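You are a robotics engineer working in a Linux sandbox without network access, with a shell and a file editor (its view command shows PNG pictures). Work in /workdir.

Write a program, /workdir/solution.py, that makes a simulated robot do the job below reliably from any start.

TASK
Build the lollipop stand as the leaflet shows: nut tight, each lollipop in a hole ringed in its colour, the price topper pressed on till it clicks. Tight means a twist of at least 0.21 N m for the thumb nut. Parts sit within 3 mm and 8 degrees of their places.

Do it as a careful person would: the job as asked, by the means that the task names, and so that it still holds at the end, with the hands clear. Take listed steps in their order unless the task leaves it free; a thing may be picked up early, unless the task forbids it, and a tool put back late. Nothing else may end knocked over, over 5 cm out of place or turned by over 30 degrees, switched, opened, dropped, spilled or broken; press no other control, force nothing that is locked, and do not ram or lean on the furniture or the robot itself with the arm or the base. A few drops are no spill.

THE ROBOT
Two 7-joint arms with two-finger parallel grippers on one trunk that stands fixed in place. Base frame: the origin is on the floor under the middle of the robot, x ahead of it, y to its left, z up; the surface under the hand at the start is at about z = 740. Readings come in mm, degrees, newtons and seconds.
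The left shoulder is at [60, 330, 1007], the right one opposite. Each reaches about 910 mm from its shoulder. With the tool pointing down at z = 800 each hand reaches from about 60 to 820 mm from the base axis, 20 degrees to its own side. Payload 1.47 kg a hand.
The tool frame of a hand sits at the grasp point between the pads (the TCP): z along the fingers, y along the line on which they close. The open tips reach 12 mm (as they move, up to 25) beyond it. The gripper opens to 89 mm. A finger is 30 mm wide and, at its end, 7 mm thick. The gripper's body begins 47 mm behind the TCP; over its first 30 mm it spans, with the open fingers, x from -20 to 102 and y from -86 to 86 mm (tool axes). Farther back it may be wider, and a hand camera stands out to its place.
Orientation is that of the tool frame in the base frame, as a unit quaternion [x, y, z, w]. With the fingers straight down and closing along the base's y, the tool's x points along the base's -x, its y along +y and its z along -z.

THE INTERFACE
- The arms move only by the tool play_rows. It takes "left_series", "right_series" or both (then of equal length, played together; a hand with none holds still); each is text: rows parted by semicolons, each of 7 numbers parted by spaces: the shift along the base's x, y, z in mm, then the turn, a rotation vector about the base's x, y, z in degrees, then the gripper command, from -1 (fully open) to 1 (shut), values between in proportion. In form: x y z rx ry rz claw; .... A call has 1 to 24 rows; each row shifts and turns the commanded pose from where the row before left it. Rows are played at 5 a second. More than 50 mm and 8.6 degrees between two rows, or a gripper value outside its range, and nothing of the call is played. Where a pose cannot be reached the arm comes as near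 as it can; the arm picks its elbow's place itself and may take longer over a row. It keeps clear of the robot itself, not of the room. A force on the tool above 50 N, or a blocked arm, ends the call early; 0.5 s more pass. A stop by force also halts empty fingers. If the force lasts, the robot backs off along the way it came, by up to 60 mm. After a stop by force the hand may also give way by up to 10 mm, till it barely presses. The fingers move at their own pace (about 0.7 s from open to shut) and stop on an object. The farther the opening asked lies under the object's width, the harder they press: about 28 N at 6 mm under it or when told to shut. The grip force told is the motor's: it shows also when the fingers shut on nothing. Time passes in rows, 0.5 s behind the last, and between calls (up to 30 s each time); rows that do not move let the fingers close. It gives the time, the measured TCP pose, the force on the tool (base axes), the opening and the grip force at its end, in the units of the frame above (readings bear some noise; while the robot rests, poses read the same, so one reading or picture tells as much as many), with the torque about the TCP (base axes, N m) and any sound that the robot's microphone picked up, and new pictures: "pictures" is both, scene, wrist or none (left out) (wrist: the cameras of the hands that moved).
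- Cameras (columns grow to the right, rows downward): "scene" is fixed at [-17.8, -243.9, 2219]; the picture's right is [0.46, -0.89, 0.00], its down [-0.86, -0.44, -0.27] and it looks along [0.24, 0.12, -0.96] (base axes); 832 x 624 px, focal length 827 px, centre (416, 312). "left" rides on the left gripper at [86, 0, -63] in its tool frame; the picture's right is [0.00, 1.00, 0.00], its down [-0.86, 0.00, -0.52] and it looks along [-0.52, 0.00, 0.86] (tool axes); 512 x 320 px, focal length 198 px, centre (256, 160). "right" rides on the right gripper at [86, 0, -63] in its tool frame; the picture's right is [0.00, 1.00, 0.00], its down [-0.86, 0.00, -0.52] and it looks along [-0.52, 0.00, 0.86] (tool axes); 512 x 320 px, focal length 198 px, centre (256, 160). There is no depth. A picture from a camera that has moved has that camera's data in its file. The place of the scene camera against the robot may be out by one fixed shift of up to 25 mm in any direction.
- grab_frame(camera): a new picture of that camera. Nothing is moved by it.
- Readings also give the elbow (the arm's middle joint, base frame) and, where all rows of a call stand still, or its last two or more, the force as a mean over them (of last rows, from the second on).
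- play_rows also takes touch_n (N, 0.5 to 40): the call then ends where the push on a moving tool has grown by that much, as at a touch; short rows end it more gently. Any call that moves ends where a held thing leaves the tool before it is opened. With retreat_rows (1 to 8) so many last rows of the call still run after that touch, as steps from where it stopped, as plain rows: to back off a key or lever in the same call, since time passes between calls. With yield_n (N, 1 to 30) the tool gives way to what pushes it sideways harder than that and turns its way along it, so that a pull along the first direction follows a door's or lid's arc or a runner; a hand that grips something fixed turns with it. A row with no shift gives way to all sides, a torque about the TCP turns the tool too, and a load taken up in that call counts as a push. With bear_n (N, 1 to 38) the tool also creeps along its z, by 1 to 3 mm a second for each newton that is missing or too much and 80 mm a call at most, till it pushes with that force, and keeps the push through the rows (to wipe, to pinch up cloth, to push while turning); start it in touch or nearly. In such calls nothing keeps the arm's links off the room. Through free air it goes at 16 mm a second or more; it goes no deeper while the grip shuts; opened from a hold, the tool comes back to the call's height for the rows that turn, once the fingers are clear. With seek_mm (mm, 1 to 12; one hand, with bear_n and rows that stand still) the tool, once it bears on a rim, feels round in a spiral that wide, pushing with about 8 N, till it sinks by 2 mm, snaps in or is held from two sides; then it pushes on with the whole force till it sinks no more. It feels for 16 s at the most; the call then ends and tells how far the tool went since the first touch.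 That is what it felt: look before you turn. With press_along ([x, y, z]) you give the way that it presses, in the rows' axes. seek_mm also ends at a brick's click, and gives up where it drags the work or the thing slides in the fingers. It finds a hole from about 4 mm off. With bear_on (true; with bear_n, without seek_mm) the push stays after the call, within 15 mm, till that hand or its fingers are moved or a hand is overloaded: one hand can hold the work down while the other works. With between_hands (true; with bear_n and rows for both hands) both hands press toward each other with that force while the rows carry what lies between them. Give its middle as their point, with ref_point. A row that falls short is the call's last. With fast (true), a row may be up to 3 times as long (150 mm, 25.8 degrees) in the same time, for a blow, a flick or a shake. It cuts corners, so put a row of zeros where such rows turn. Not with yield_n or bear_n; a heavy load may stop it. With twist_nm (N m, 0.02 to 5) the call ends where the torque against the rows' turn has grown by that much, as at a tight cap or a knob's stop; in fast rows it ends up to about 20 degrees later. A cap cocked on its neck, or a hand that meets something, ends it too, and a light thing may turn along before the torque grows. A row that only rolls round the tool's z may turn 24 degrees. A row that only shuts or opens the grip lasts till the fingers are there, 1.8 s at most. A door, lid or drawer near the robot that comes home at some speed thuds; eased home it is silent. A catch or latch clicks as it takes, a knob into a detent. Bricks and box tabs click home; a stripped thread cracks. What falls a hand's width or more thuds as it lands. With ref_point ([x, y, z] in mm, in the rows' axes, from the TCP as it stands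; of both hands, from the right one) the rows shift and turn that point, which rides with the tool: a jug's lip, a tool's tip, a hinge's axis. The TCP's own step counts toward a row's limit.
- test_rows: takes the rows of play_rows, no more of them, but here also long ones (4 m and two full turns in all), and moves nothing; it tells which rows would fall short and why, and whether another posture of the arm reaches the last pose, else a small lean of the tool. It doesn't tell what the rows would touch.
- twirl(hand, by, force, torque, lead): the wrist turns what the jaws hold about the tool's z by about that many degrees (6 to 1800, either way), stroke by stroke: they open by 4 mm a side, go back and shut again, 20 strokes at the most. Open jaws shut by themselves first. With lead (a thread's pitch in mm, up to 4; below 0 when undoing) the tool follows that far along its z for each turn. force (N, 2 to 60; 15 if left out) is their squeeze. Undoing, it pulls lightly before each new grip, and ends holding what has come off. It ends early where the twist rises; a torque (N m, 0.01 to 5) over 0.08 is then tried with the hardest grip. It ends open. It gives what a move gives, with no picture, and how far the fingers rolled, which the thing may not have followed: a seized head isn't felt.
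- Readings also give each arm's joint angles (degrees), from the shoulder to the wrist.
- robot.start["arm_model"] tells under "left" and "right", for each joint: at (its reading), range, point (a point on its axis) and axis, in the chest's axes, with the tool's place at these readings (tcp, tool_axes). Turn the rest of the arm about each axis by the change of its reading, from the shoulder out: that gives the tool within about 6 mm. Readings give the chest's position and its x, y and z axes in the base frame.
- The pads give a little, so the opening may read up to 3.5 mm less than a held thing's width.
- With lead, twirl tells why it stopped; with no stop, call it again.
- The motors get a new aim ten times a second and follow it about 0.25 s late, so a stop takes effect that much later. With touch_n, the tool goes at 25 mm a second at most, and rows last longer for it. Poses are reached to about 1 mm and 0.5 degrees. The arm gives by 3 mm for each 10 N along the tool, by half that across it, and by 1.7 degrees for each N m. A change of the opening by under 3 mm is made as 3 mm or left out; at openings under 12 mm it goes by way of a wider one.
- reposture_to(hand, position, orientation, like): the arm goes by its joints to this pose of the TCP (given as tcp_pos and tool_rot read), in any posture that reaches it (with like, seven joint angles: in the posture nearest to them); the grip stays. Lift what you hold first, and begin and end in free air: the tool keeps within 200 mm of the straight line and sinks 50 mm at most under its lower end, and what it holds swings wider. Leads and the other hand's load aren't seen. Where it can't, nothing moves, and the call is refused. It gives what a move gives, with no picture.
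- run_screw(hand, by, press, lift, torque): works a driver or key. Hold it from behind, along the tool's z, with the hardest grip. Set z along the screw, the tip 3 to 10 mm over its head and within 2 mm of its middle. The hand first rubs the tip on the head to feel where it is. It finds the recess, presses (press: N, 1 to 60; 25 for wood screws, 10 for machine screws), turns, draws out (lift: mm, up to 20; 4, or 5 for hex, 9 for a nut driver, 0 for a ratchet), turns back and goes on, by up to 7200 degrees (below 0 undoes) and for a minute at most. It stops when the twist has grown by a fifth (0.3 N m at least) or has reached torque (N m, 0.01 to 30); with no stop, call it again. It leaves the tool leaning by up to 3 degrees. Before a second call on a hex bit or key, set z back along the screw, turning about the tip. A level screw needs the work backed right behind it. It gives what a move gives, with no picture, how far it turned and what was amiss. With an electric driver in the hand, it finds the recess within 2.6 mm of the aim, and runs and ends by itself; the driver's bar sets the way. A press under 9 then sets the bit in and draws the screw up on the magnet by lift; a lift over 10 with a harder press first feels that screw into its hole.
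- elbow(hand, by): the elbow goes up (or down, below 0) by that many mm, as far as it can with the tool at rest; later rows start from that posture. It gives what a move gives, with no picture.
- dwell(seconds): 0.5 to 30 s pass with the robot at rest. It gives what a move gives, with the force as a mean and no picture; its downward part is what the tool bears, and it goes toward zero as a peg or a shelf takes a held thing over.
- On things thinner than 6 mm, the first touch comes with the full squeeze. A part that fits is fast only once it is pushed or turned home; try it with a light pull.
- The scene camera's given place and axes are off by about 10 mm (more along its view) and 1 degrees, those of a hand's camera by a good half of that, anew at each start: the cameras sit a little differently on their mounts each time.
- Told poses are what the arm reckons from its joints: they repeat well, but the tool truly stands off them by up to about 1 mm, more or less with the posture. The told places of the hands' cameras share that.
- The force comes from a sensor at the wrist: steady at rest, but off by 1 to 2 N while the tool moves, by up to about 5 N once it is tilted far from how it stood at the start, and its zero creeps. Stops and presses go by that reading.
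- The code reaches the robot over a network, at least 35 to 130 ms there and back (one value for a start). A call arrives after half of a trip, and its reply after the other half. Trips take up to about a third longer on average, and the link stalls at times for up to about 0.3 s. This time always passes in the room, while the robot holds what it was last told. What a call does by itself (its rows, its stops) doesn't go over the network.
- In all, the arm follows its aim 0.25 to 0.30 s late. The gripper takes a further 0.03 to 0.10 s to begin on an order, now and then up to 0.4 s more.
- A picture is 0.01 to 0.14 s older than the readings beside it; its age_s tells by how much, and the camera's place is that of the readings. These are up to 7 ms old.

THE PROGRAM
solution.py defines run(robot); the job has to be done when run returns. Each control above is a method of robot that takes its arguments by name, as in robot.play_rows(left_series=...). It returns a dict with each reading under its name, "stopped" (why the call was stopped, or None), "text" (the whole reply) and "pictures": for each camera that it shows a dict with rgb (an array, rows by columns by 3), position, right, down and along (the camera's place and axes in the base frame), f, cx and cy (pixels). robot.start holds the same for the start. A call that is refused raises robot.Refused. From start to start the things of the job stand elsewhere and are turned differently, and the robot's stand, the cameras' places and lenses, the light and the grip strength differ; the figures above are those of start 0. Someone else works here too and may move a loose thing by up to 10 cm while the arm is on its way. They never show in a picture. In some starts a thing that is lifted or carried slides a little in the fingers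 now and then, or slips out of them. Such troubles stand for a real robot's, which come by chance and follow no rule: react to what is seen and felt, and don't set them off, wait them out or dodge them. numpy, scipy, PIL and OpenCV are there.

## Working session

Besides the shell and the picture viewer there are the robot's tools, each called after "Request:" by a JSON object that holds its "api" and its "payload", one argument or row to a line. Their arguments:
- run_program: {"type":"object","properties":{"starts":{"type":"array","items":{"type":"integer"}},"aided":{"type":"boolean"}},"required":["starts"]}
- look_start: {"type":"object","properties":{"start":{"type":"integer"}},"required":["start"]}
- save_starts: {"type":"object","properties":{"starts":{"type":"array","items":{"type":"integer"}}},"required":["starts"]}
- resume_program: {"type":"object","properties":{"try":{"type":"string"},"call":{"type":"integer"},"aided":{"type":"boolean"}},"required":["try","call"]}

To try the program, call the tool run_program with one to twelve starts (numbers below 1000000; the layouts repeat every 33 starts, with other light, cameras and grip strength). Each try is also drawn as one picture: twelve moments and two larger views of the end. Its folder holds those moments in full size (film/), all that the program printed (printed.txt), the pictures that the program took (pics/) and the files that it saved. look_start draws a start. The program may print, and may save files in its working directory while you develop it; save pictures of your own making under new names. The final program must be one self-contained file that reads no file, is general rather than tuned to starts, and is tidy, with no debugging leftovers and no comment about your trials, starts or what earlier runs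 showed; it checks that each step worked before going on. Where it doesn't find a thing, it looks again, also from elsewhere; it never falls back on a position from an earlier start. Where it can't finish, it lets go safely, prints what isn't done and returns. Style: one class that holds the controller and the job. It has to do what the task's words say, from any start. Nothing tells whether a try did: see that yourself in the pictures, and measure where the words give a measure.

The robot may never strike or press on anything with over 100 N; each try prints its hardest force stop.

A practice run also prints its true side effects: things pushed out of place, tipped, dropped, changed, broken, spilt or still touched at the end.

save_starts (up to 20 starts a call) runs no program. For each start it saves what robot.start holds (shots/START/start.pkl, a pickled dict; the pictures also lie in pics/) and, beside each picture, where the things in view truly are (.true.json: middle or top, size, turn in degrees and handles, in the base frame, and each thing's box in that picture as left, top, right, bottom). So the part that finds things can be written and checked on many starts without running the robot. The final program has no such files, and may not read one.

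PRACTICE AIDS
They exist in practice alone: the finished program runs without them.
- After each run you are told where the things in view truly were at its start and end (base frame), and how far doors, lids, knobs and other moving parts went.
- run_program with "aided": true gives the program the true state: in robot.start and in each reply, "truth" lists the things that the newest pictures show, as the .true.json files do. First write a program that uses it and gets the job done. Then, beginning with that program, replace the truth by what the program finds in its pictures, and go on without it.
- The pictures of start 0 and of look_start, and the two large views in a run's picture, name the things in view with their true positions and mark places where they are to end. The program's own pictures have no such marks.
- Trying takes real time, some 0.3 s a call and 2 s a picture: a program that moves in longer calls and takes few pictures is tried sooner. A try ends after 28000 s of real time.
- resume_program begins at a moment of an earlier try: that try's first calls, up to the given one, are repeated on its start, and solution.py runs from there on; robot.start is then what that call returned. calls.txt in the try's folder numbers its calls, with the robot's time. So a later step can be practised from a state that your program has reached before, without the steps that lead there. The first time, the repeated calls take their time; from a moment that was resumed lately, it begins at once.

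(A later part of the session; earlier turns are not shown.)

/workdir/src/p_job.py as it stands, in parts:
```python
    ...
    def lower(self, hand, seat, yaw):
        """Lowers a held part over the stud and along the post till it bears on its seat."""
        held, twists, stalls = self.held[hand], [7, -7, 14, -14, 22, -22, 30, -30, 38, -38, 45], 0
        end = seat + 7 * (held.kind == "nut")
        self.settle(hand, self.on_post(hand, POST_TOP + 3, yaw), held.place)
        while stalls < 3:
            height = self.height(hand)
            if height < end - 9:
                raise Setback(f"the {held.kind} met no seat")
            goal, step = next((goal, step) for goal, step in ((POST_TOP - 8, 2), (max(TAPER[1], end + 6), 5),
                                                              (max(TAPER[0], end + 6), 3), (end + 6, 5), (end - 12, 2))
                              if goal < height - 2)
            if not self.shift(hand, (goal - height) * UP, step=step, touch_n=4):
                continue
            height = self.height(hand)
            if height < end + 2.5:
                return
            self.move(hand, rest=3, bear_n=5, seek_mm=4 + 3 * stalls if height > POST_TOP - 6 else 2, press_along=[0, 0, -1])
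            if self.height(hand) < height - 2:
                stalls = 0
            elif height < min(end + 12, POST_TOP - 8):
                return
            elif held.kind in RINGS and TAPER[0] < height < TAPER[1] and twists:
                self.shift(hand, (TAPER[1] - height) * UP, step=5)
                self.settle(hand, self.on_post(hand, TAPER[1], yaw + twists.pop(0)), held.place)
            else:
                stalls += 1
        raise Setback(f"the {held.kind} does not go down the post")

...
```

```bash
cd /workdir && cat src/e_planning.py
```

```text
# ---------------------------------------------------------------- planning

HOVER = 75.0
HUB = 18.0


def compose(pose, local):
    return pose[0] + pose[1] @ local[0], pose[1] @ local[1]


def inverse(pose):
    return -pose[0] @ pose[1], pose[1].T


def pose_of(thing):
    return thing.place, thing.rot


def put(thing, pose):
    return altered(thing, place=pose[0], rot=pose[1])


def raised(pose, height):
    return pose[0] + height * UP, pose[1]


def backed(pose, distance):
    return pose[0] - distance * pose[1][:, 2], pose[1]


def clearance(pose, gap, solid):
    """How far the gripper keeps from a solid, up to 30 mm."""
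    local = (solid[:, :3] - pose[0]) @ pose[1]
    near = np.all((local > vec(-95, -120, -295)) & (local < vec(150, 120, 65)), 1)
    low, high = gripper_boxes(gap).transpose(1, 0, 2)
    outside = np.maximum(np.maximum(low - local[near, None], local[near, None] - high), 0)
    return np.min(norm(outside) - solid[near, 3:], initial=30.0)


def arm_clearance(arm, joints, solid):
    """How far the forearm and the wrist keep from a solid, for each row of joint angles."""
    place, rot, points, _ = forward(arm, np.radians(joints))
    tall = solid[solid[:, 2] > TABLE + 90]
    if not len(tall):
        return np.full(len(joints), np.inf)
    bones = np.concatenate([np.linspace(points[:, 3], points[:, 5], 9), np.linspace(points[:, 5], place - 200 * rot[:, :, 2], 4)])
    return cKDTree(tall[:, :3]).query(bones)[0].min(0) - 62


def gripper_corners(gap):
    return np.concatenate([box_corners(low, high) for low, high in gripper_boxes(gap)])


def gripper_solid(pose, gap):
    points = [np.stack(np.meshgrid(*(np.linspace(a, b, int((b - a) / 12) + 2) for a, b in zip(low, high))), -1).reshape(-1, 3)
              for low, high in gripper_boxes(gap)]
    return placed(beads(np.concatenate(points)), *pose)


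def above(pose, gaps, floor):
    """The pose, raised as far as it takes to keep the gripper over a floor at these openings."""
    lowest = pose[0][2] + min((gripper_corners(gap) @ pose[1][2]).min() for gap in gaps)
    return raised(pose, max(floor - lowest, 0.0))


def tightness(room, wanted=8.0, least=1.5):
    """The cost of having only so much room."""
    return np.where(room < least, np.inf, 6 * (np.maximum(wanted - room, 0) / wanted) ** 2)


def reach_costs(arm, poses, solid, lift=0.0):
    """What it costs an arm to take each of some poses, and to stand that much higher."""
    places, rots = (np.array(part) for part in zip(*poses))
    joints, costs = postures(arm, places, rots)
    able = np.flatnonzero(np.isfinite(costs))
    if len(able):
        costs[able] += tightness(arm_clearance(arm, joints[able], solid), 30, 5)
        if lift:
            costs[able] = np.maximum(costs[able], postures(arm, places[able] + lift * UP, rots[able])[1])
    return costs


def descent_room(pose, opening, width, solid):
    """The least room that the gripper has as it comes straight down to a pose and closes."""
    solid = solid[norm(solid[:, :2] - pose[0][:2]) < 300]
    room = min(clearance(pose, gap, solid) for gap in (opening, (opening + width) / 2, width))
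    for height in (8, 18, 30, 50, 75, 110, 150):
        if room > 0 and pose[0][2] + height < solid[:, 2].max(initial=0) + 60:
            room = min(room, clearance(raised(pose, height), opening, solid))
    return room


def make_grasp(pose, opening, width, cost, **more):
    return SimpleNamespace(pose=pose, opening=opening, width=width, cost=cost, **more)


def upright_grip(kind, place, yaw, lean):
    """The tool's pose round an upright part whose origin is at a place."""
    rot = tool_axes(yaw, lean)
    floor = place[2] + {"large tier": HUB, "small tier": HUB, "foot": 112}.get(kind, 0) + 2
    pad = vec(max(lean / 3, -8) if lean <= 0 else 1, 0, 24)
    return above((vec(place[0], place[1], floor - 20) - rot @ pad, rot), [30], floor)


def upright_grasps(thing, leans):
    width = 32.0 if thing.kind in ("large tier", "small tier", "collar") else 29.7
    return [make_grasp(upright_grip(thing.kind, thing.place, yaw, lean), opening, width, cost + 0.5 * rank, yaw=yaw, lean=lean)
            for rank, lean in enumerate(leans) for yaw in range(0, 360, 10) for opening, cost in ((50, 0), (40, 1.5))]


def post_grasps(foot):
    yaws = azimuth(foot.rot[:, 0]) + np.arange(0, 360, 90)
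    return [make_grasp(upright_grip("foot", foot.place, yaw, lean), 45, 10, abs(lean) / 15)
            for yaw in yaws for lean in (0, -12, 12)] + \
           [make_grasp(compose(upright_grip("foot", foot.place, yaw, lean), (-12 * UP, np.eye(3))), 45, 10, 3)
            for yaw in yaws for lean in (-28, 28)]


def crosswise_poses(thing, along, depth, gaps):
    """Tool poses, each with a cost, that close across a lying thing's axis at a point along it."""
    way = thing.rot[:, 2]
    for yaw in azimuth(way) + vec(0, 180):
        for lean in (0, 12, -12, 24, -24, 36, -36):
            for roll in (0, 8, -8, 16, -16):
                rot = turn(roll * way) @ tool_axes(yaw, lean)
                pose = above((thing.place + along * way - (25 - depth) * rot[:, 2], rot), gaps, TABLE + 1.5)
                yield pose, (np.degrees(np.arcsin(way @ rot[:, 2])) / 22) ** 2 + (lean / 30) ** 2 + (roll / 10) ** 2


def stick_grasps(thing):
    grasps, own = [], placed(thing.solid[:4], *pose_of(thing))
    stick = thing.place + np.arange(25, STICK)[:, None] * thing.rot[:, 2]
    for along, dear in ((43, 0.0), (53, 0.6), (63, 1.5)):
        for opening, depth, narrow in ((26, 14, 0.0), (16, 9, 2.0)):
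            for pose, cost in crosswise_poses(thing, along, depth, (opening, 4)):
                local = (stick - pose[0]) @ pose[1]
                bite = np.sum((np.abs(local[:, 0]) < 14) & (local[:, 2] < 23))
                if bite >= 10 and np.abs(local[int(along) - 25, 1]) < opening / 2 - 4.5 and clearance(pose, 4, own) > 0.5:
                    grasps.append(make_grasp(pose, opening, 4.0, cost + dear + narrow + (28 - bite) / 8))
    return grasps


def head_grasps(thing):
    grasps = []
    for yaw in azimuth(thing.rot[:, 2]) + np.array([0, 15, -15, 30, -30])[:, None] + vec(0, 180):
        for side in yaw:
            for lean in (0, 15, -15, 30, -30, 45, -45):
                for roll in (0, 15, -15, 28, -28):
                    rot = tool_axes(side, lean) @ turn(roll * EX)
                    pose = above((thing.place - 15 * rot[:, 2], rot), (38, 25), TABLE + 1.5)
                    x, y, z = (thing.place - pose[0]) @ rot
                    if z < 21 and abs(x) < 9 and abs(y) < 3:
                        grasps.append(make_grasp(pose, 38, 2 * HEAD, 2 + (lean / 30) ** 2 + (roll / 15) ** 2))
    return grasps


def socket_grasps(thing):
    sign = placed(thing.solid[thing.solid[:, 2] > 40], *pose_of(thing))
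    return [make_grasp(pose, opening, 25.0, cost + narrow) for opening, narrow in ((44, 0.0), (35, 1.5))
            for pose, cost in crosswise_poses(thing, 7, 11, (opening, 25))
            if ((thing.place + 7 * thing.rot[:, 2] - pose[0]) @ pose[1])[2] < 21 and clearance(pose, 25, sign) > 4]


def all_grasps(thing):
    """Every way of taking a thing that serves to move it."""
    if thing.kind in COLOURS:
        return stick_grasps(thing) + head_grasps(thing)
    if thing.kind == "topper":
        return socket_grasps(thing)
    return post_grasps(thing) if thing.kind == "foot" else upright_grasps(thing, (0, -12, 15, -24, 30, -35, 42))


def best_grasp(arms, grasps, solid, sequel=lambda hand, grasp: (0.0, None), limit=np.inf):
    """The cheapest grasp that a hand can reach and has room for, or None.

    The sequel gives the cost of what follows a grasp, and the plan for it."""
    if not grasps:
        return None
    options = [(cost + grasp.cost, hand, grasp) for hand, arm in arms.items()
               for cost, grasp in zip(reach_costs(arm, [g.pose for g in grasps], solid, HOVER), grasps)]
    best = None
    for cost, hand, grasp in sorted(options, key=lambda option: option[0]):
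        if cost >= limit:
            break
        later, plan = sequel(hand, grasp)
        if cost + later < limit:
            cost += later + tightness(descent_room(grasp.pose, grasp.opening, grasp.width, solid))
            if cost < limit:
                best, limit = altered(grasp, hand=hand, cost=float(cost), plan=plan), cost
    return best


def delivery_costs(arm, poses, gap, solid, lift):
    """What it costs an arm to bring a thing down to each of some tool poses and to open there."""
    costs = reach_costs(arm, poses, solid, lift)
    for k in np.flatnonzero(np.isfinite(costs)):
        costs[k] += tightness(min(clearance(raised(poses[k], height), gap, solid) for height in (0, 25)))
    return costs


def blindness(poses, targets, solid):
    """The cost of how nearly the view from each tool pose's camera to its target is blocked."""
    eyes = np.array([place + rot @ CAMERA for place, rot in poses])
    rays = targets + np.arange(30, 150, 5.0)[:, None, None] * unit(eyes - targets)
    away, nearest = cKDTree(solid[:, :3]).query(rays)
    return tightness((away - solid[nearest, 3]).min(0), 18, 9)


def axial_grip(kind, lean):
    """A lollipop's or the topper's pose in the hand that sets it upright with this lean of the tool."""
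    rot = turn(lean * EY)
    if kind == "topper":
        return 10 * UP + SIGN * rot[:, 2], rot @ turn(180 * EY)
    return 15 * UP, rot


def taking_poses(kind, giving, lean):
    """The poses in which the second hand may take a thing from the first; all in the thing's frame."""
    if kind == "topper":
        turns = [np.eye(3), turn(180 * UP)]
    else:
        turns = [frame(UP, giving[1][:, 2])]
    return [compose((0 * UP, rot), inverse(axial_grip(kind, lean))) for rot in turns]


def passing_room(giving, opening, taking):
    """The room between two grippers that hold one thing, as the second comes on and the first opens."""
    first = gripper_solid(giving, opening)
    return min(clearance(backed(taking, distance), 45, first) for distance in (0, 30))


def meeting(arms, giver, held, taking, solid):
    """The giving hand's pose at which both arms meet most easily, low over a free part of the table."""
    taker, taking = OTHER[giver], compose(pose_of(held), taking)
    pair = frame(UP + taking[1][:, 2], UP - taking[1][:, 2])
    options = [(vec(x, y, z), skew) for x in (340, 400, 460, 520) for y in range(-250, 301, 50)
               for z in (860, 910, 970, 1040) for skew in (0, 25, -25)]
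    rots = {skew: frame(-UP, heading(skew - 90 * SIDE[giver])) @ pair.T for skew in (0, 25, -25)}
    poses = [(middle - rots[skew] @ held.place, rots[skew]) for middle, skew in options]
    costs = np.array([(z - 860) / 90 + ((x - 460) / 80) ** 2 + (y / 300) ** 2 + abs(skew) / 40 for (x, y, z), skew in options])
    costs += reach_costs(arms[giver], poses, solid) + reach_costs(arms[taker], [compose(p, taking) for p in poses], solid)
    tree, best, limit = cKDTree(solid[:, :3]), None, np.inf
    for k in np.argsort(costs):
        if costs[k] >= limit:
            break
        carried = solid_of([put(held, compose(poses[k], pose_of(held)))])[:, :3]
        tools = [poses[k], compose(poses[k], taking)]
        room = min(tree.query(carried)[0].min() - 20, *(clearance(tool, 45, solid) for tool in tools),
                   *(tool[0][2] + (gripper_corners(45) @ tool[1][2]).min() - TABLE for tool in tools))
        under = solid[norm(solid[:, :2] - options[k][0][:2]) < 70, 2].max(initial=TABLE) - TABLE
        cost = costs[k] + tightness(room, 30, 12) + min(under / 25, 3)
        if cost < limit:
            best, limit = poses[k], cost
    return best


def at_rest(thing):
    """A thing as it lies once it is let go on the bare table."""
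    way, lying = thing.rot[:, 2], thing.kind in LYING
    rot = swing(way, directions(azimuth(way), RESTING)[0] if lying else UP) @ thing.rot
    return put(thing, (vec(*thing.place[:2], TABLE + HEAD * lying), rot))


def setting_down(held, tool, gap):
    """The tool's height and axes at which what it holds comes nearest to rest on the table."""
    rots = [swing(tool[1] @ held.rot[:, 2], UP) @ tool[1]]
    if held.kind in LYING:
        rots = [tool_axes(0, lean) for lean in sorted(range(-69, 46, 3), key=abs)]
    load, options = solid_of([held]), []
    for rank, rot in enumerate(rots):
        heights = load[:, :3] @ rot[2]
        lowest = min((heights - load[:, 3]).min(), (gripper_corners(min(gap, held.width)) @ rot[2]).min() - 0.5)
        options.append((heights.mean() - lowest + 0.1 * rank, TABLE - lowest, rot))
    return min(options, key=lambda option: option[0])[1:]


def free_spot(arms, hand, users, held, tool, gap, solid, keep_off):
    """The tool's pose that lays a held thing on a free part of the table, where the users' hands reach it well."""
    height, rot = setting_down(held, tool, gap)
    body = placed(solid_of([held]), 0 * UP, rot)
    middle = (body[:, :3].min(0) + body[:, :3].max(0)) / 2 * vec(1, 1, 0)
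    size = norm(body[:, :2] - middle[:2]).max()
    spots = grid_points(vec(330 + min(size, 70), -480), vec(700, 700), 20, height).reshape(-1, 3)
    costs = tightness(cKDTree(solid[:, :2]).query(spots[:, :2])[0] - size, 60, 10) + norm(spots - tool[0]) / 400
    if keep_off is not None:
        costs += tightness(norm(spots[:, :2] - keep_off[:2]) - size - 92, 110, 30)
    for user in users:
        far = norm(spots[:, :2] - arms[user].points[0, :2])
        costs += (np.maximum(far - 560, 0) / 70) ** 2 + (np.maximum(330 - far, 0) / 60) ** 2 + 30 * (far > 690)
    best, limit = None, np.inf
    for k in np.argsort(costs)[:200]:
        if costs[k] < limit:
            poses = [(spots[k] - spin @ middle, spin @ rot) for spin in turn(np.arange(0, 360, 20.0)[:, None] * UP)]
            total = costs[k] + delivery_costs(arms[hand], poses, gap, solid, HOVER)
            if total.min() < limit:
                best, limit = poses[total.argmin()], total.min()
    return best


def viewpoints(arm, target, distance, count, solid):
    """Tool poses, in the order to take them, from which the hand's camera looks at a target from several sides."""
    options = [(yaw, lean) for lean in (0, -15, -30) for yaw in range(0, 360, 10)]
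    poses = []
    for yaw, lean in options:
        rot = tool_axes(yaw, lean)
        aside = 25 * (-1) ** (yaw // 10)
        poses.append((target - rot @ (CAMERA + aside * EY + distance * vec(-0.52, 0, 0.86)), rot))
    yaws, leans = np.array(options).T
    costs = 3 * reach_costs(arm, poses, solid) - leans / 10
    for k in np.flatnonzero(np.isfinite(costs)):
        costs[k] += tightness(clearance(poses[k], FULL_GAP, solid), 25, 12)
    chosen = []
    while len(chosen) < count and np.isfinite(costs.min()):
        chosen.append(costs.argmin())
        apart_by = yaws - yaws[chosen[-1]]
        costs += 5 * np.exp(-(wrap(apart_by) / 45) ** 2) + 1.5 * np.exp(-(wrap(apart_by, 90) / 12) ** 2)
        costs[chosen[-1]] = np.inf
    return sorted((poses[k] for k in chosen), key=lambda pose: postures(arm, *pose)[0][0, 6])
```

```bash
cd /workdir && cat src/c_vision.py; cat dev/shim.py dev/lab.py dev/plan.py
```

```text
# ---------------------------------------------------------------- pictures

def ramp(value, low, high):
    return np.clip((value - low) / (high - low), 0, 1)


def log_colours(rgb):
    """Redness, yellowness and brightness of each pixel, on log scales."""
    red, green, blue = np.log(cv2.GaussianBlur(rgb.astype(np.float32), (0, 0), 0.6) + 6).transpose(2, 0, 1)
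    return np.dstack([red - green, green - blue, (red + green + blue) / 3])


def make_view(picture, hand, tool, gap, mount):
    """A hand camera's picture, with the pose of the tool when it was taken and the fingers masked out."""
    told = Rotation.from_matrix(np.array([picture["right"], picture["down"], picture["along"]]).T).as_matrix()
    view = SimpleNamespace(hand=hand, tool=tool, told=(np.array(picture["position"]), told), f=picture["f"],
                           centre=vec(picture["cx"], picture["cy"]) - 0.5, rgb=np.array(picture["rgb"], np.uint8),
                           clear=np.full(picture["rgb"].shape[:2], 255, np.uint8))
    mount_view(view, mount)
    margin = 0.7 if mount.any() else 3.0
    for low, high in gripper_boxes(gap)[:FINGER_BOXES]:
        paint_out(view.clear, view, tool[0] + box_corners(low - margin, high + margin) @ tool[1].T)
    return view


def paint_out(layer, view, points, border=1):
    """Sets a picture layer to zero over the hull of some points."""
    points = points[(points - view.place) @ view.rot[:, 2] > 15]
    if len(points) > 2:
        hull = cv2.convexHull(np.round(project(view, points)).astype(np.int32))
        cv2.fillConvexPoly(layer, hull, 0)
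        cv2.polylines(layer, [hull], True, 0, border)


def behind(view, things):
    """The view without what these things hide."""
    clear = view.clear.copy()
    for thing in things:
        for _, points, _ in outline(view, thing):
            paint_out(clear, view, points, 5)
    return altered(view, clear=clear)


def in_frame(view, place, rot):
    """The view with its camera's pose given in another frame."""
    return altered(view, place=(view.place - place) @ rot, rot=rot.T @ view.rot)


def mount_view(view, mount):
    """Corrects a view's camera pose by a mounting error: a shift and a turn in the camera's axes."""
    place, rot = view.told
    view.place, view.rot = place + rot @ mount[:3], rot @ turn(mount[3:])


def table_colour(views):
    """The table's redness and yellowness as one camera sees it."""
    points = grid_points(vec(380, -550), vec(680, 650), 8, TABLE)
    colours = [255 * sample(log_colours(v.rgb), project(v, points))[visible(v, points)] for v in views]
    return np.median(np.concatenate(colours), 0)[:2]


def find_tones(view, balance):
    """Gives a view a map, from 0 to 1, of each tone that things can have."""
    colours = log_colours(view.rgb)
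    a, b = colours[..., 0] - np.float32(balance[0]), colours[..., 1] - np.float32(balance[1])
    plain = 1 - ramp(np.hypot(a, b), 0.045, 0.1)
    lit = colours[..., 2][(plain > 0.9) & (colours[..., 2] > 4.3)]
    light = colours[..., 2] - np.float32(np.median(lit) if len(lit) > 3000 else 4.9)
    grey = 1 - ramp(np.abs(a), 0.15, 0.3)
    red, yellow = ramp(a - np.maximum(b, 0), 0.15, 0.45), ramp(b - a, 0.17, 0.5) * ramp(a, -0.12, -0.02)
    dark = ramp(-light, 0.55, 0.95)
    wood, table = ramp(a, 0.04, 0.11) * ramp(b, 0.04, 0.13) * (1 - red) * (1 - yellow), plain * (1 - dark)
    tones = {
        "red": red, "yellow": yellow, "green": ramp(-a, 0.05, 0.35) * ramp(b, -0.05, 0.1),
        "wood": wood, "table": table, "ground": np.maximum(wood, table),
        "pale": np.maximum(ramp(-b, 0.02, 0.08), ramp(light, 0.3, 0.45)) * grey * (1 - dark),
        "black": dark * grey * (1 - ramp(b, 0.1, 0.3)), "dark": dark,
        "stick": 1 - ramp(b + np.maximum(a, 0), 0.0, 0.35),
        "white": ramp(np.clip(light, -0.5, 0.5) - 3 * np.clip(b, -0.2, 0.3) - 2 * np.clip(np.abs(a), 0.1, 0.3), -1, 1),
    }
    view.tones = {tone: np.uint8(255 * level + 0.5) for tone, level in tones.items()}


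def project(view, points):
    local = (points - view.place) @ view.rot
    return view.centre + view.f * np.clip(local[..., :2] / np.maximum(local[..., 2:], 1e-3), -50, 50)


def sample(layer, pixels):
    """A picture layer's values at pixels, as shares of 255; zero outside the picture."""
    shape = pixels.shape[:-1]
    count = int(np.prod(shape))
    padded = np.zeros((count // 1024 + 1, 1024, 2), np.float32)
    padded.reshape(-1, 2)[:count] = pixels.reshape(-1, 2)
    values = cv2.remap(layer, padded, None, cv2.INTER_LINEAR)
    return values.reshape(-1, *layer.shape[2:])[:count].reshape(*shape, *layer.shape[2:]) / np.float32(255)


def visible(view, points):
    return sample(view.clear, project(view, points)) > 0.99


def grid_points(low, high, step, z):
    x, y = np.meshgrid(np.arange(low[0], high[0], step), np.arange(low[1], high[1], step), indexing="ij")
    return np.dstack([x, y, np.full_like(x, z)])


def shown(views, tone, points):
    """How much of a tone the views show at points, as a mean over the views that have them in sight."""
    total, count = 0.0, 0.0
    for view in views:
        pixels = project(view, points)
        clear = sample(view.clear, pixels)
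        total, count = total + clear * sample(view.tones[tone], pixels), count + clear
    return np.float32(total / np.maximum(count, 0.7))


# ---------------------------------------------------------- fitting models

def outline(view, thing):
    """Each part of a thing with its outline in a view: points on it, and the way out of it at each."""
    eye = (view.place - thing.place) @ thing.rot
    for part in thing.parts:
        points, along, face, other = part.edges(eye)
        sight = points - eye
        rim = (np.sum(sight * face, 1) < 0) != (np.sum(sight * other, 1) < 0)
        out = np.cross(along[rim], sight[rim])
        out *= np.sign(np.sum(out * (face + other)[rim], 1))[:, None]
        yield part, thing.place + points[rim] @ thing.rot.T, out @ thing.rot.T


def find_edges(view, tone, points, out, reach):
    """Looks across an outline, up to reach mm each way, for where a tone ends.

    Gives the offsets in pixels, which of them count, and the pixels' change for a shift of each point."""
    local, normal = (points - view.place) @ view.rot, unit((out @ view.rot)[:, :2])
    scale = view.f / local[:, 2]
    span = np.clip(reach * scale, 1.5, 14)[:, None]
    offsets = np.arange(-np.ceil(span.max()) - 3, np.ceil(span.max()) + 3.1, 0.5)
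    pixels = project(view, points)[:, None] + offsets[:, None] * normal[:, None]
    colours, clear = sample(view.rgb, pixels), sample(view.clear, pixels)
    step = norm(colours[:, 7:-5] - colours[:, 5:-7])
    gate = clear[:, :-12] * clear[:, 12:]
    if tone:
        level = sample(view.tones[tone], pixels)
        gate = gate * (level[:, 1:-11] + level[:, 3:-9] - level[:, 9:-3] - level[:, 11:-1]) / 2
    offsets = offsets[6:-6]
    merit = np.sqrt(step) * np.clip(gate, 0, 0.8) ** 2 * np.maximum(1 - 0.6 * (offsets / span) ** 2, 0)
    row, rough = np.arange(len(points)), merit.argmax(1)
    best = (step * (1 - (offsets - offsets[rough, None]) ** 2 / 9))[:, 1:-1].argmax(1) + 1
    before, peak, after = (step[row, best + k] for k in (-1, 0, 1))
    fine = np.clip((after - before) / np.maximum(2 * (2 * peak - before - after), 1e-5), -1, 1)
    slope = np.c_[normal, -np.sum(normal * local[:, :2], 1) / local[:, 2]] * scale[:, None]
    return offsets[best] + 0.5 * fine, (gate[row, rough] > 0.3) & (peak > 0.016), slope


def edge_rows(thing, reach):
    """For each part and view of a thing: the edges' offsets, and their change with the thing's and the camera's pose."""
    for view in thing.views:
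        if not visible(view, thing.place + thing.solid[::len(thing.solid) // 12 + 1, :3] @ thing.rot.T).any():
            continue
        for part, points, out in outline(view, thing):
            seen = visible(view, points)
            if seen.sum() >= 3:
                offset, good, slope = find_edges(view, part.tone, points[seen], out[seen], reach)
                points, pull = points[seen], slope @ view.rot.T
                by_thing = np.c_[pull, np.radians(np.cross(points - thing.place, pull))]
                by_mount = -np.c_[slope, np.radians(np.cross((points - view.place) @ view.rot, slope))]
                yield view.hand, offset, good * part.trust, norm(slope), by_thing, by_mount


def fit(things, reaches=(8, 4, 2, 1.5), mounts=None):
    """Moves things, each as far as its slack allows, so that their outlines lie on the edges in their views.

    With mounts, the cameras' mounting errors are fitted as well. Each thing is given its support:
    the share of its outline in sight that lies on an edge."""
    count = len(things)
    stiff = np.concatenate([t.slack for t in things] + [MOUNT_SLACK] * len(HANDS)) ** -2.0
    moved = np.zeros((count + len(HANDS), 6))
    if mounts is not None:
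        moved[count:] = [mounts[h] for h in HANDS]
    for reach in reaches:
        blocks = [np.zeros((0, moved.size + 4))]
        for k, thing in enumerate(things):
            for hand, offset, trust, scale, by_thing, by_mount in edge_rows(thing, reach):
                rows = np.zeros((len(offset), *moved.shape))
                rows[:, k], rows[:, count + HANDS.index(hand)] = by_thing, by_mount * (mounts is not None)
                blocks.append(np.c_[np.full(len(offset), k), offset, trust, scale, rows.reshape(len(offset), -1)])
        table = np.concatenate(blocks)
        (owners, offsets, trusts, scales), rows = table[:, :4].T, table[:, 4:]
        change = np.zeros(moved.size)
        for spread in np.geomspace(1, 0.25, 5):
            weight = trusts / (1 + ((offsets - rows @ change) / np.maximum(0.5, spread * reach * scales)) ** 2) ** 2
            change = np.linalg.solve(rows.T * weight @ rows + np.diag(stiff), rows.T * weight @ offsets - stiff * moved.ravel())
        close = (trusts > 0) & (np.abs(offsets - rows @ change) < np.maximum(0.9, 0.9 * scales))
        moved += change.reshape(-1, 6)
        for k, (thing, (shift, spin)) in enumerate(zip(things, change.reshape(-1, 2, 3))):
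            thing.place, thing.rot = thing.place + shift, turn(spin) @ thing.rot
            thing.sighted = np.sum(owners == k)
            thing.support = close[owners == k].sum() / max(thing.sighted, 15)
        if mounts is not None:
            mounts.update(zip(HANDS, moved[count:].copy()))
            for view in (v for t in things for v in t.views):
                mount_view(view, mounts[view.hand])
    return things[0]
# dev only: logs calls, records views and snapshots; resumes from /workdir/dev/resume.txt
import re as _re, pickle as _pk, time as _tm, traceback as _tb, os as _os, sys as _sys
np.set_printoptions(precision=1, suppress=True, linewidth=200)
_B = StandBuilder
def _slim(t):
    return None if t is None else {k: v for k, v in vars(t).items() if k in ('kind', 'place', 'rot', 'width', 'support', 'stick', 'tries', 'seen_by')}
def _fat(d):
    return None if d is None else altered(make_thing(d['kind'], d['place'], d['rot']), **{k: v for k, v in d.items() if k not in ('kind',)})
class StandBuilder(_B):
    def __init__(s, robot):
        s.n = 0; s.lg = open('log.txt', 'w', buffering=1); s.vf = open('views.pkl', 'wb'); s.pic = {}; s.depth = 0
        snap = None
        if 'arm_model' not in robot.start or robot.start.get('t', 0) > 1:
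            f = open('/workdir/dev/resume.txt').read().split()
            snap = _pk.load(open(f'/workdir/runs/{f[0]}/snap{int(f[1]):04d}.pkl', 'rb'))
            for k in ('arm_model', 'chest position', 'chest axes'): robot.start.setdefault(k, snap['start'][k])
        s.start0 = {k: robot.start[k] for k in ('arm_model', 'chest position', 'chest axes')}
        super().__init__(robot)
        if snap:
            s.n = snap['n']
            for k, v in snap['plain'].items(): setattr(s, k, v)
            s.sounds = ''
            s.loose = [_fat(t) for t in snap['loose']]; s.stack = [_fat(t) for t in snap['stack']]
            s.planted = {k: _fat(t) for k, t in snap['planted'].items()}; s.held = {k: _fat(t) for k, t in snap['held'].items()}
            s.references = []
            for d, vs in snap['references']:
                t = _fat(d); t.views = [_load_view(v, s) for v in vs]; s.references.append(t)
    def note(s, *a): print(*a, file=s.lg)
    def snap(s):
        skip = ('robot', 'state', 'arms', 'loose', 'stack', 'planted', 'held', 'references', 'n', 'lg', 'vf', 'pic', 'start0', 'depth')
        _pk.dump(dict(n=s.n, start=s.start0, plain={k: v for k, v in vars(s).items() if k not in skip},
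                      loose=[_slim(t) for t in s.loose], stack=[_slim(t) for t in s.stack], planted={k: _slim(t) for k, t in s.planted.items()},
                      held={k: _slim(t) for k, t in s.held.items()},
                      references=[(_slim(t), [v.rec for v in t.views]) for t in s.references]), open(f'snap{s.n:04d}.pkl', 'wb'))
    def call(s, control, **o):
        try: r = super().call(control, **o)
        except s.robot.Refused as e:
            s.note('REFUSED', control, str(e)[:300], {k: str(v)[:200] for k, v in o.items()}); raise
        s.n += 1
        if control == 'test_rows':
            if 'fall short' in r['text']: s.note('  %4d test' % s.n, r['text'][:200])
            return r
        for h in (r.get('pictures') or {}): s.pic[h] = s.n
        hs = [h for h in HANDS if h + '_series' in o or o.get('hand') == h]
        extra = [l for l in r['text'].split('\n') if not l.startswith(('left_', 'right_', 'chest', 't:', 'left joints', 'right joints', 'pictures'))]
        opt = ' '.join(f'{k}={v}' for k, v in o.items() if not k.endswith('_series') and k not in ('pictures', 'hand', 'position', 'orientation', 'like'))
        rows = max([o[k].count(';') + 1 for k in o if k.endswith('_series')] + [0])
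        s.note('  %4d %6.1f' % (s.n, r.get('t', 0)), '' if control == 'play_rows' else control, f'r{rows}', opt, '[pic]' if r.get('pictures') else '',
               *[f"{h[0]} {s.state[h + '_tcp_pos']} g{s.opening(h)} F{s.state[h + '_ft_force']}{(' M' + str(s.state[h + '_moment'])) if len(o) > 2 else ''} J{np.round(s.state[h + '_joint angles']).astype(int).tolist()} e{s.state[h + '_elbow'][2]:.0f}".replace(', ', ',') for h in hs],
               _re.sub('the force on the tool changed[^|]*', 'TOUCH', ' | '.join(extra))[:400] if extra else '')
        return r
    def view(s, hand):
        v = super().view(hand); p = s.state['pictures'][hand]
        _os.makedirs('v', exist_ok=True); _f = _os.path.abspath(f'v/{s.pic.get(hand, s.n):03d}_{hand}.png')
        if not _os.path.exists(_f): cv2.imwrite(_f, v.rgb[..., ::-1])
        v.rec = dict(file=_f, n=s.pic.get(hand, s.n), hand=hand, tool=v.tool, gap=s.opening(hand), mount=s.mounts[hand].copy(),
                     balance=s.balance.get(hand), held=_slim(s.held[hand]), pic={k: p[k] for k in ('position', 'right', 'down', 'along', 'f', 'cx', 'cy')})
        _pk.dump(v.rec, s.vf); s.vf.flush()
        return v
def _load_view(rec, s):
    v = make_view(dict(rec['pic'], rgb=cv2.imread(rec['file'].replace('/pics/','/v/'))[..., ::-1]), rec['hand'], rec['tool'], rec['gap'], s.mounts[rec['hand']])
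    find_tones(v, s.balance[rec['hand']]); v.rec = rec
    return v
def _brief(a):
    if isinstance(a, SimpleNamespace):
        if hasattr(a, 'kind'): return f'{a.kind}{a.place}' + (f' az{azimuth(a.rot[:, 2]):.0f} el{np.degrees(np.arcsin(a.rot[2, 2])):.0f}' if a.kind in LYING else f' yaw{azimuth(a.rot[:, 0]):.1f}') + f' s{a.support:.2f}'
        if hasattr(a, 'opening'): return f'grasp({getattr(a, "hand", "")} {a.pose[0]} lean{split_rotation(a.pose[1])[0]} yaw{split_rotation(a.pose[1])[1]:.0f} o{a.opening} w{a.width} c{a.cost:.1f})'
    if isinstance(a, tuple) and len(a) == 2 and np.shape(a[1]) == (3, 3): return f'pose({a[0]} lean{split_rotation(a[1])[0]} yaw{split_rotation(a[1])[1]:.0f})'
    if isinstance(a, (list, tuple)): return '(' + ','.join(_brief(x) for x in a[:5]) + ')' if not (a and hasattr(a[0], 'rgb')) else f'{len(a)}views'
    if callable(a) or isinstance(a, dict): return '.'
    return str(np.round(a, 1)) if isinstance(a, (float, np.ndarray)) else str(a)
def _trace(name, top=False, after=None):
    f = getattr(StandBuilder, name, None)
    if f is None: return
    def g(s, *a, **k):
        if top and not any(s.held.values()): s.snap()
        s.note('#' * (1 + s.depth), name, *[_brief(x) for x in a], f'@{s.n}'); s.depth += 1; t0 = _tm.process_time()
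        try: r = f(s, *a, **k)
        except Setback as e:
            if not getattr(e, 'told', 0): s.note('!! SETBACK', e); e.told = 1; print(f'[{s.n} {name}]', end=' ')
            raise
        finally: s.depth -= 1
        if after: s.note('   =>', name, after(s, r, *a), 'cpu%.1f' % (_tm.process_time() - t0))
        return r
    setattr(StandBuilder, name, g)
for _n in ('thread', 'plant', 'crown', 'recover', 'tighten', 'inspect'): _trace(_n, True)
for _n in ('pick', 'hand_over', 'relocate', 'lay_down', 'lower', 'screw', 'nudge', 'dislodge'): _trace(_n, after=lambda s, r, *a: [_brief(t) for t in s.held.values() if t is not None])
_trace('survey', True, lambda s, r: f'missing {s.missing()} mounts {s.mounts}\n      ' + '\n      '.join(_brief(t) + f' st{t.stick:.2f}' for t in s.stack[:1] + s.loose))
_trace('sight_stand', after=lambda s, r, h: f'{_brief(s.stack[0])} {_brief(s.gauge())} {s.mounts[h]}')
_trace('check_stand', after=lambda s, r, *a: _brief(s.gauge()))
_trace('aim_stick', after=lambda s, r, h, *a: f'hole {a[0]} tip {s.held[h].place + STICK * s.held[h].rot[:, 2]} head {s.held[h].place}')
if _os.path.exists('/workdir/dev/patch.py'): exec(open('/workdir/dev/patch.py').read())
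def run(robot):
    b = StandBuilder(robot)
    try: b.build()
    except Exception: print(_tb.format_exc()[-900:]); b.note(_tb.format_exc())
    b.snap(); print('calls', b.n, 't', b.state['t'], 'cpu %.0f' % _tm.process_time(), 'stack', len(b.stack), 'planted', len(b.planted), 'tight', b.tight, 'clicked', b.clicked)
import pickle,glob,time,sys
for _f in sorted(glob.glob('/workdir/src/[a-l]_*.py')): exec(compile(open(_f).read(),_f,'exec'))
np.set_printoptions(precision=2,suppress=True,linewidth=170)
def rec_view(p,mount=np.zeros(6)):
    h=p['hand']; st=p['st']
    return make_view(p,h,(np.array(st[h+'_tcp_pos']),Rotation.from_quat(st[h+'_tool_rot']).as_matrix()),st[h+'_finger_gap'],mount)
def load_survey(s):
    D=pickle.load(open(sorted(glob.glob(f'/workdir/runs/01[5-7]_start{s}/views.pkl'))[-1],'rb'))
    V=[rec_view(p) for p in D['views']]
    bal={h:table_colour([v for v in V[:12] if v.hand==h]) for h in HANDS}
    for v in V: find_tones(v,bal[v.hand])
    return V,D
def draw(view,things,scale=1,extra=None):
    im=cv2.resize(view.rgb.clip(0,255).astype(np.uint8),None,fx=scale,fy=scale,interpolation=cv2.INTER_CUBIC)
    for t in things:
        for tone,pts,out in outline(view,t):
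            for q in ((project(view,pts)+0.5)*scale-0.5):
                if 0<=q[0]<im.shape[1]-1 and 0<=q[1]<im.shape[0]-1: im[int(round(q[1])),int(round(q[0]))]=(0,0,255)
        if getattr(t,'kind','') in ('red','green','yellow'):
            a,b=((project(view,t.place+np.outer([60,82.5],t.rot[:,2]))+0.5)*scale-0.5).round().astype(int)
            cv2.line(im,tuple(map(int,a)),tuple(map(int,b)),(255,0,255),1)
    if extra is not None:
        for q in ((project(view,extra)+0.5)*scale-0.5):
            if 0<=q[0]<im.shape[1]-1 and 0<=q[1]<im.shape[0]-1: im[int(round(q[1])),int(round(q[0]))]=(255,0,255)
    return im
def crop(view,things,point,mm,size=300,extra=None):
    c=project(view,point); d=((point-view.place)@view.rot)[2]; sc=size/(2*mm*view.f/d)
    M=np.array([[sc,0,size/2-sc*c[0]],[0,sc,size/2-sc*c[1]]]); im=cv2.warpAffine(np.float32(view.rgb),M,(size,size),flags=cv2.INTER_CUBIC).clip(0,255).astype(np.uint8)
    def dots(P,col):
        for q in project(view,P)*sc+M[:,2]:
            if 0<=q[0]<size-1 and 0<=q[1]<size-1: im[int(q[1]):int(q[1])+2,int(q[0]):int(q[0])+2]=col
    for t in things:
        for tone,pts,out in outline(view,t): dots(pts,(0,0,255))
        if getattr(t,'kind','') in ('red','green','yellow'): dots(t.place+np.outer([30,45,60,82.5],t.rot[:,2]),(255,0,255))
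    if extra is not None: dots(extra,(0,255,255))
    return im
def sheet(ims,cols,f='/workdir/tmp/a.png'):
    ims=list(ims); ims+= [np.zeros_like(ims[0])]*(-len(ims)%cols)
    cv2.imwrite(f,np.vstack([np.hstack(ims[i:i+cols]) for i in range(0,len(ims),cols)])[...,::-1])
def edge_cost(views,t,reach=3):
    E=[];n=0
    for v in views:
        for part,p,o in outline(v,t):
            ok=visible(v,p)
            if ok.sum()<3: continue
            off,good,sl=find_edges(v,part.tone,p[ok],o[ok],reach); E.append(off[good]/norm(sl[good]))
    return np.concatenate(E)
def solve_dims(views,t,build,d,refit,reach=4,n=6):
    d=np.array(d,float)
    def cost(d):
        t.parts=build(d); e=edge_cost(views,t,reach); return np.mean(np.log1p((e/0.8)**2))
    from scipy.optimize import minimize
    for it in range(n):
        d=minimize(cost,d,method='Nelder-Mead',options=dict(maxfev=25*len(d),initial_simplex=np.vstack([d,d+1.5*np.eye(len(d))]))).x
        c=cost(d); refit()
    return d,c
CAL0={'left':np.array([-1.09,2.97,12.08,.624,-.082,.589]),'right':np.array([2.8,1.6,5.35,.11,-.353,.275])}
def load_shots(run):
    V=[]
    for f in sorted(glob.glob('/workdir/runs/%s*/shot*.pkl'%run)):
        p=pickle.load(open(f,'rb')); v=rec_view(p,CAL0[p['hand']]); v.tag=p['tag']; mount_view(v,CAL0[v.hand]); V.append(v)
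    for h in HANDS:
        W=[v for v in V if v.hand==h]
        if W:
            bal=table_colour(W)
            for v in W: find_tones(v,bal)
    return V
def found_pts(v,t,reach=3):
    E=[]
    for part,p,o in outline(v,t):
        ok=visible(v,p)
        if ok.sum()<3: continue
        off,good,sl=find_edges(v,part.tone,p[ok],o[ok],reach); n=sl.copy(); sc=norm(n[:,:2]); n[:,2]=0
        E.append((p[ok]+(off/sc**2)[:,None]*n@v.rot.T)[good])
    return np.concatenate(E) if E else None
VERBOSE=False
CALIBRATING=('foot','large tier','small tier','block','spacer','collar','nut')
def survey(V):
    m={h:np.zeros(6) for h in HANDS}
    big=detect(V,('foot','large tier','block'),WHOLE_TABLE,rough=True)
    for t in big: t.views=V
    fit(big,(14,8,5,3,2),m)
    T=big+detect(V,[k for k in SEARCH],WHOLE_TABLE,big)
    fit([t for t in T if t.kind in CALIBRATING],(3,2),m)
    for t in T:
        if t.kind in COLOURS: fit_lollipop(t,(3,2))
        elif t.kind not in CALIBRATING: fit([t],(3,2))
    return T,m
def compare(T,truth):
    out=[]; seen=set()
    for t in truth:
        k={'stand foot':'foot','thumb nut':'nut','price topper':'topper'}.get(t['name'],t['name'].replace(' lollipop','')); c=vec(*t['centre'])
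        P=[x.place+35*x.rot[:,2] if k in COLOURS else x.place+UP*t['size'][2]/2 for x in T if x.kind==k]
        if not P: out.append((k,'MISSING')); continue
        i=np.argmin(norm(np.array(P)-c)); e=P[i]-c
        if norm(e)>3: out.append((k,c.astype(int).tolist(),e.round(1).tolist()))
    return out

def fat(d): return None if d is None else altered(make_thing(d['kind'],d['place'],d['rot']),**{k:v for k,v in d.items() if k!='kind'})
def run_dir(run): return sorted(glob.glob('/workdir/runs/%s*'%run))[-1]
def recs(run):
    f=open(run_dir(run)+'/views.pkl','rb'); R=[]
    while True:
        try: R.append(pickle.load(f))
        except EOFError: return R
def snap(run,n):
    fs=sorted(glob.glob(run_dir(run)+'/snap*.pkl')); f=[f for f in fs if int(f[-8:-4])<=n][-1]; S=pickle.load(open(f,'rb'))
    return SimpleNamespace(n=S['n'],loose=[fat(t) for t in S['loose']],stack=[fat(t) for t in S['stack']],planted={k:fat(t) for k,t in S['planted'].items()},raw=S,**S['plain'])
def rview(run,n,hand=None,mount=None):
    R=recs(run); r=[r for r in R if r['n']==n and hand in (None,r['hand'])][-1]
    bal=[q['balance'] for q in R if q['hand']==r['hand'] and q['balance'] is not None]
    bal=bal[-1] if bal else snap(run,9999).balance[r['hand']]
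    if mount is None: mount=r['mount'] if r['mount'].any() else snap(run,9999).mounts[r['hand']]
    v=make_view(dict(r['pic'],rgb=cv2.imread(r['file'].replace('/pics/','/v/'))[...,::-1]),r['hand'],r['tool'],r['gap'],mount); find_tones(v,bal); v.held=fat(r['held']); v.n=n; v.gap=r['gap']
    return v
# offline walk through the plan on a surveyed layout
exec(open('/workdir/dev/lab.py').read())
exec(compile(''.join(open(f).read() for f in sorted(glob.glob('/workdir/src/[m-z]_*.py'))),'job','exec'))
START=pickle.load(open('/workdir/shots/0/start.pkl','rb'))
def dry(s,verbose=False):
    W,m=pickle.load(open(f'/workdir/tmp/world{s}.pkl','rb'))[:2]
    b=StandBuilder(SimpleNamespace(start=START)); T=[make_thing(*w) for w in W]
    b.stack=[t for t in T if t.kind=='foot']; b.loose=[t for t in T if t.kind!='foot']; b.sighted=set(HANDS); out=[]
    def remove(t): b.loose=[u for u in b.loose if u is not t]
    def relocate(t,users):
        g=best_grasp(b.arms,all_grasps(t),b.solid(t))
        if g is None: out.append(f'!STUCK {t.kind}{t.place.astype(int)}'); remove(t); return False
        remove(t); held=altered(put(t,compose(inverse(g.pose),pose_of(t))),width=g.width)
        p=free_spot(b.arms,g.hand,users,held,g.pose,min(g.width+18,50),b.solid(),b.stack[0].place)
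        if p is None: out.append(f'!NOSPOT {t.kind}'); return False
        u=at_rest(put(held,compose(p,pose_of(held)))); b.loose.append(u); out.append(f'[move {t.kind}{t.place[:2].astype(int)}>{u.place[:2].astype(int)} {g.hand[0]} w{g.width:.0f} {g.cost:.1f}]'); return True
    for kind,seat,leans in COLUMN:
        if kind=='large tier':
            for t in list(b.crowding()): out.append('crowd'); relocate(t,HANDS if t.kind in LYING else ['left'])
        g,t,able=b.plan_threading(kind,seat,leans)
        if g is None and able and relocate(t,able[:1]): g,t,able=b.plan_threading(kind,seat,leans)
        if g is None: out.append(f'!FAIL {kind} {able}')
        else: out.append(f'{kind[:3]}:{g.hand[0]}{g.cost:.0f}')
        remove(t); b.stack.append(make_thing(kind,b.stack[0].place+seat*UP,b.stack[0].rot))
    for kind in [c for c in COLOURS for _ in range(4)]+['topper']:
        if not any(t.kind==kind for t in b.loose): out.append('!none'); continue
        tg={0:b.stack[0].place+163*UP} if kind=='topper' else {h:b.hole_place(h)+70*UP for h in b.holes(kind)}
        g,t=b.plan_passing(kind,tg)
        if g is None:
            if not relocate(t,HANDS): continue
            g,t=b.plan_passing(kind,tg)
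        remove(t)
        if g is None: out.append(f'!FAIL {kind}'); continue
        lean,taking,key,pose=g.plan
        held=put(t,compose(inverse(g.pose),pose_of(t))); mt=meeting(b.arms,g.hand,held,taking,b.solid())
        out.append(f'{kind[0]}:{g.hand[0]}{g.cost:.0f}'+(f'/{lean}' if lean else '')+('!NOMEET' if mt is None else ''))
        if verbose: print(kind,t.place,g.hand,round(g.cost,1),g.opening,split_rotation(g.pose[1]),lean,compose(mt,pose_of(held))[0] if mt else None,split_rotation(pose[1])[1].round())
        if kind!='topper': b.planted[key]=make_thing(kind,tg[key],DOWN)
    return out
if __name__=='__main__':
    for s in map(int,sys.argv[1:]):
        t0=time.time(); o=dry(s,len(sys.argv)==2); print(s,'%.0fs'%(time.time()-t0),' '.join(o),flush=True)
```

```bash
cd /workdir && ls runs | tail -15; for r in runs/02[1-3]_*; do echo == $r; awk '/# crown/{f=1} f' $r/log.txt | grep -E "touch_n=3|bear_n|SETBACK" | sed -E 's/ J\[[^]]*\] e[0-9]+//; s/press_along=\[0, 0, -1\]//; s/ M\[[^]]*\]//' | cut -c1-220 | head -24; done
```

```text
017_start34
018_start34
018_start36
018_start38
018_start42
019_start34
020_start34
021_start34
022_start38
022_start44
022_start45
023_start45
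023_start46
023_start47
023_start48
== runs/021_start34
== runs/022_start38
   611 1114.1  r13 touch_n=3  r [527.6, 127.8, 985.4] g4.9 F[0.1, -1.4, 0.4] stopped in row 12 (right hand): TOUCH
   612 1116.5  r9 bear_n=8   r [527.6, 128.1, 985.1] g4.9 F[-0.4, -2.8, 7.9] 
   613 1119.3  r11 bear_n=16   r [527.4, 128.1, 985.0] g4.9 F[-0.9, -3.6, 15.8] 
   614 1122.1  r11 bear_n=24   r [527.2, 127.6, 983.9] g4.9 F[-4.2, -8.6, 23.9] heard: snap
   615 1124.1  r7 bear_n=1   r [527.3, 127.5, 983.9] g5.2 F[-1.1, -2.3, 0.1] 
== runs/022_start44
== runs/022_start45
== runs/023_start45
   723 1338.0  r13 touch_n=3  r [568.2,61.0,991.0] g4.8 F[0.9,-1.1,0.4] stopped in row 9 (right hand): TOUCH
   724 1340.4  r9 bear_n=8   r [568.1,61.0,991.0] g4.8 F[-0.3,-2.6,8.2] 
   725 1346.3  r4 bear_n=8 seek_mm=4   r [563.4,61.6,983.6] g4.8 F[0.5,-1.1,1.5] the right tool went since the first touch: [-4.7, 0.5, -7.6] | stopped in row 4 (right hand): it sank and bears again, or is held from two 
   726 1349.1  r11 bear_n=16   r [563.7,61.9,982.9] g4.8 F[-3.1,-5.0,15.9] 
   727 1352.0  r11 bear_n=24   r [563.3,61.4,982.1] g4.8 F[-7.3,-8.3,24.2] heard: snap
   728 1354.0  r7 bear_n=1   r [563.7,61.1,982.1] g4.8 F[-0.3,-3.2,0.7] 
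== runs/023_start46
   750 1311.9  r13 touch_n=3  r [592.0,-74.7,997.6] g5.2 F[0.5,0.2,-0.3] stopped in row 5 (right hand): TOUCH
   751 1314.3  r9 bear_n=8   r [592.0,-74.5,997.6] g5.2 F[-1.9,-1.4,7.8] 
   752 1330.6  r4 bear_n=8 seek_mm=4   r [591.4,-75.3,990.5] g5.2 F[0.1,-0.7,1.0] the right tool went since the first touch: [-0.7, -0.7, -7.2] | stopped in row 4 (right hand): it sank and bears again, or is held from tw
   755 1334.3  r13 touch_n=3  r [592.2,-73.5,997.6] g5.2 F[0.3,0.0,-0.1] stopped in row 5 (right hand): TOUCH
   756 1336.7  r9 bear_n=8   r [592.3,-73.3,997.6] g5.2 F[-1.8,-1.2,7.8] 
   757 1342.0  r4 bear_n=8 seek_mm=7   r [592.2,-77.2,989.8] g5.2 F[-0.2,0.2,0.8] the right tool went since the first touch: [-0.3, -3.8, -7.5] | stopped in row 4 (right hand): it sank and bears again, or is held from tw
   761 1346.7  r13 touch_n=3  r [592.2,-74.4,997.5] g5.2 F[0.1,-0.2,0.0] stopped in row 5 (right hand): TOUCH
   762 1349.1  r9 bear_n=8   r [592.3,-74.2,997.5] g5.2 F[-1.9,-1.5,7.8] 
   763 1354.4  r4 bear_n=8 seek_mm=10   r [593.1,-78.4,990.0] g5.2 F[-0.3,0.1,1.0] the right tool went since the first touch: [0.8, -4.2, -7.5] | stopped in row 4 (right hand): it sank and bears again, or is held from tw
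!! SETBACK the topper does not go onto the stud
!! SETBACK the right hand finds no way to where it is needed
   883 1455.0  r13 touch_n=3  l [592.5,-74.7,997.5] g4.7 F[0.3,0.1,0.6] stopped in row 5 (left hand): TOUCH
   884 1457.4  r9 bear_n=8   l [592.5,-74.6,997.5] g4.7 F[-1.0,1.8,8.1] 
   885 1462.2  r4 bear_n=8 seek_mm=4   l [589.9,-76.2,990.5] g4.7 F[0.4,0.2,1.6] the left tool went since the first touch: [-2.8, -1.4, -7.0] | stopped in row 4 (left hand): it sank and bears again, or is held from two s
   888 1466.0  r13 touch_n=3  l [593.0,-75.8,997.1] g4.7 F[0.1,-0.5,0.2] stopped in row 5 (left hand): TOUCH
   889 1468.4  r9 bear_n=8   l [592.6,-76.3,989.9] g4.7 F[0.6,-1.3,8.1] 
   890 1485.2  r4 bear_n=8 seek_mm=7   l [588.8,-75.6,990.3] g4.7 F[9.4,-3.7,7.4] the left tool went since the first touch: [-3.8, 0.6, 0.6]
   895 1491.2  r13 touch_n=3  l [594.0,-75.0,997.3] g4.7 F[0.5,-0.3,0.7] stopped in row 6 (left hand): TOUCH
   896 1493.6  r9 bear_n=8   l [593.9,-74.9,997.3] g4.7 F[-0.8,1.3,8.2] 
   897 1499.0  r4 bear_n=8 seek_mm=10   l [591.5,-77.4,990.0] g4.7 F[0.4,0.1,1.0] the left tool went since the first touch: [-2.2, -2.3, -7.5] | stopped in row 4 (left hand): it sank and bears again, or is held from two 
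!! SETBACK the topper does not go onto the stud
   944 1593.1  r13 touch_n=3  r [594.2,-78.8,997.4] g4.7 F[0.4,0.0,-0.3] stopped in row 5 (right hand): TOUCH
   945 1595.5  r9 bear_n=8   r [594.3,-78.6,997.4] g4.7 F[-1.6,-1.6,8.2] 
   946 1605.8  r4 bear_n=8 seek_mm=4   r [593.6,-75.6,990.4] g4.7 F[-0.3,-1.0,3.3] the right tool went since the first touch: [-0.7, 3.2, -7.1] | stopped in row 4 (right hand): it sank and bears again, or is held from tw
== runs/023_start47
== runs/023_start48
   641 1176.2  r13 touch_n=3  l [500.4,-33.6,992.2] g4.7 F[-0.4,0.0,1.6] stopped in row 8 (left hand): TOUCH
   642 1178.5  r9 bear_n=8   l [500.3,-33.7,992.1] g4.7 F[-1.6,1.1,7.7] 
   643 1185.0  r4 bear_n=8 seek_mm=4   l [502.0,-29.0,986.0] g4.7 F[-1.3,1.6,2.7] the left tool went since the first touch: [1.6, 4.8, -5.9] | stopped in row 4 (left hand): it sank and bears again, or is held from two si
   644 1187.8  r11 bear_n=16   l [501.7,-29.5,983.5] g4.7 F[-4.5,4.7,15.5] heard: snap
   645 1189.8  r7 bear_n=1   l [501.6,-29.4,983.5] g4.7 F[-0.9,1.0,0.4] 
```

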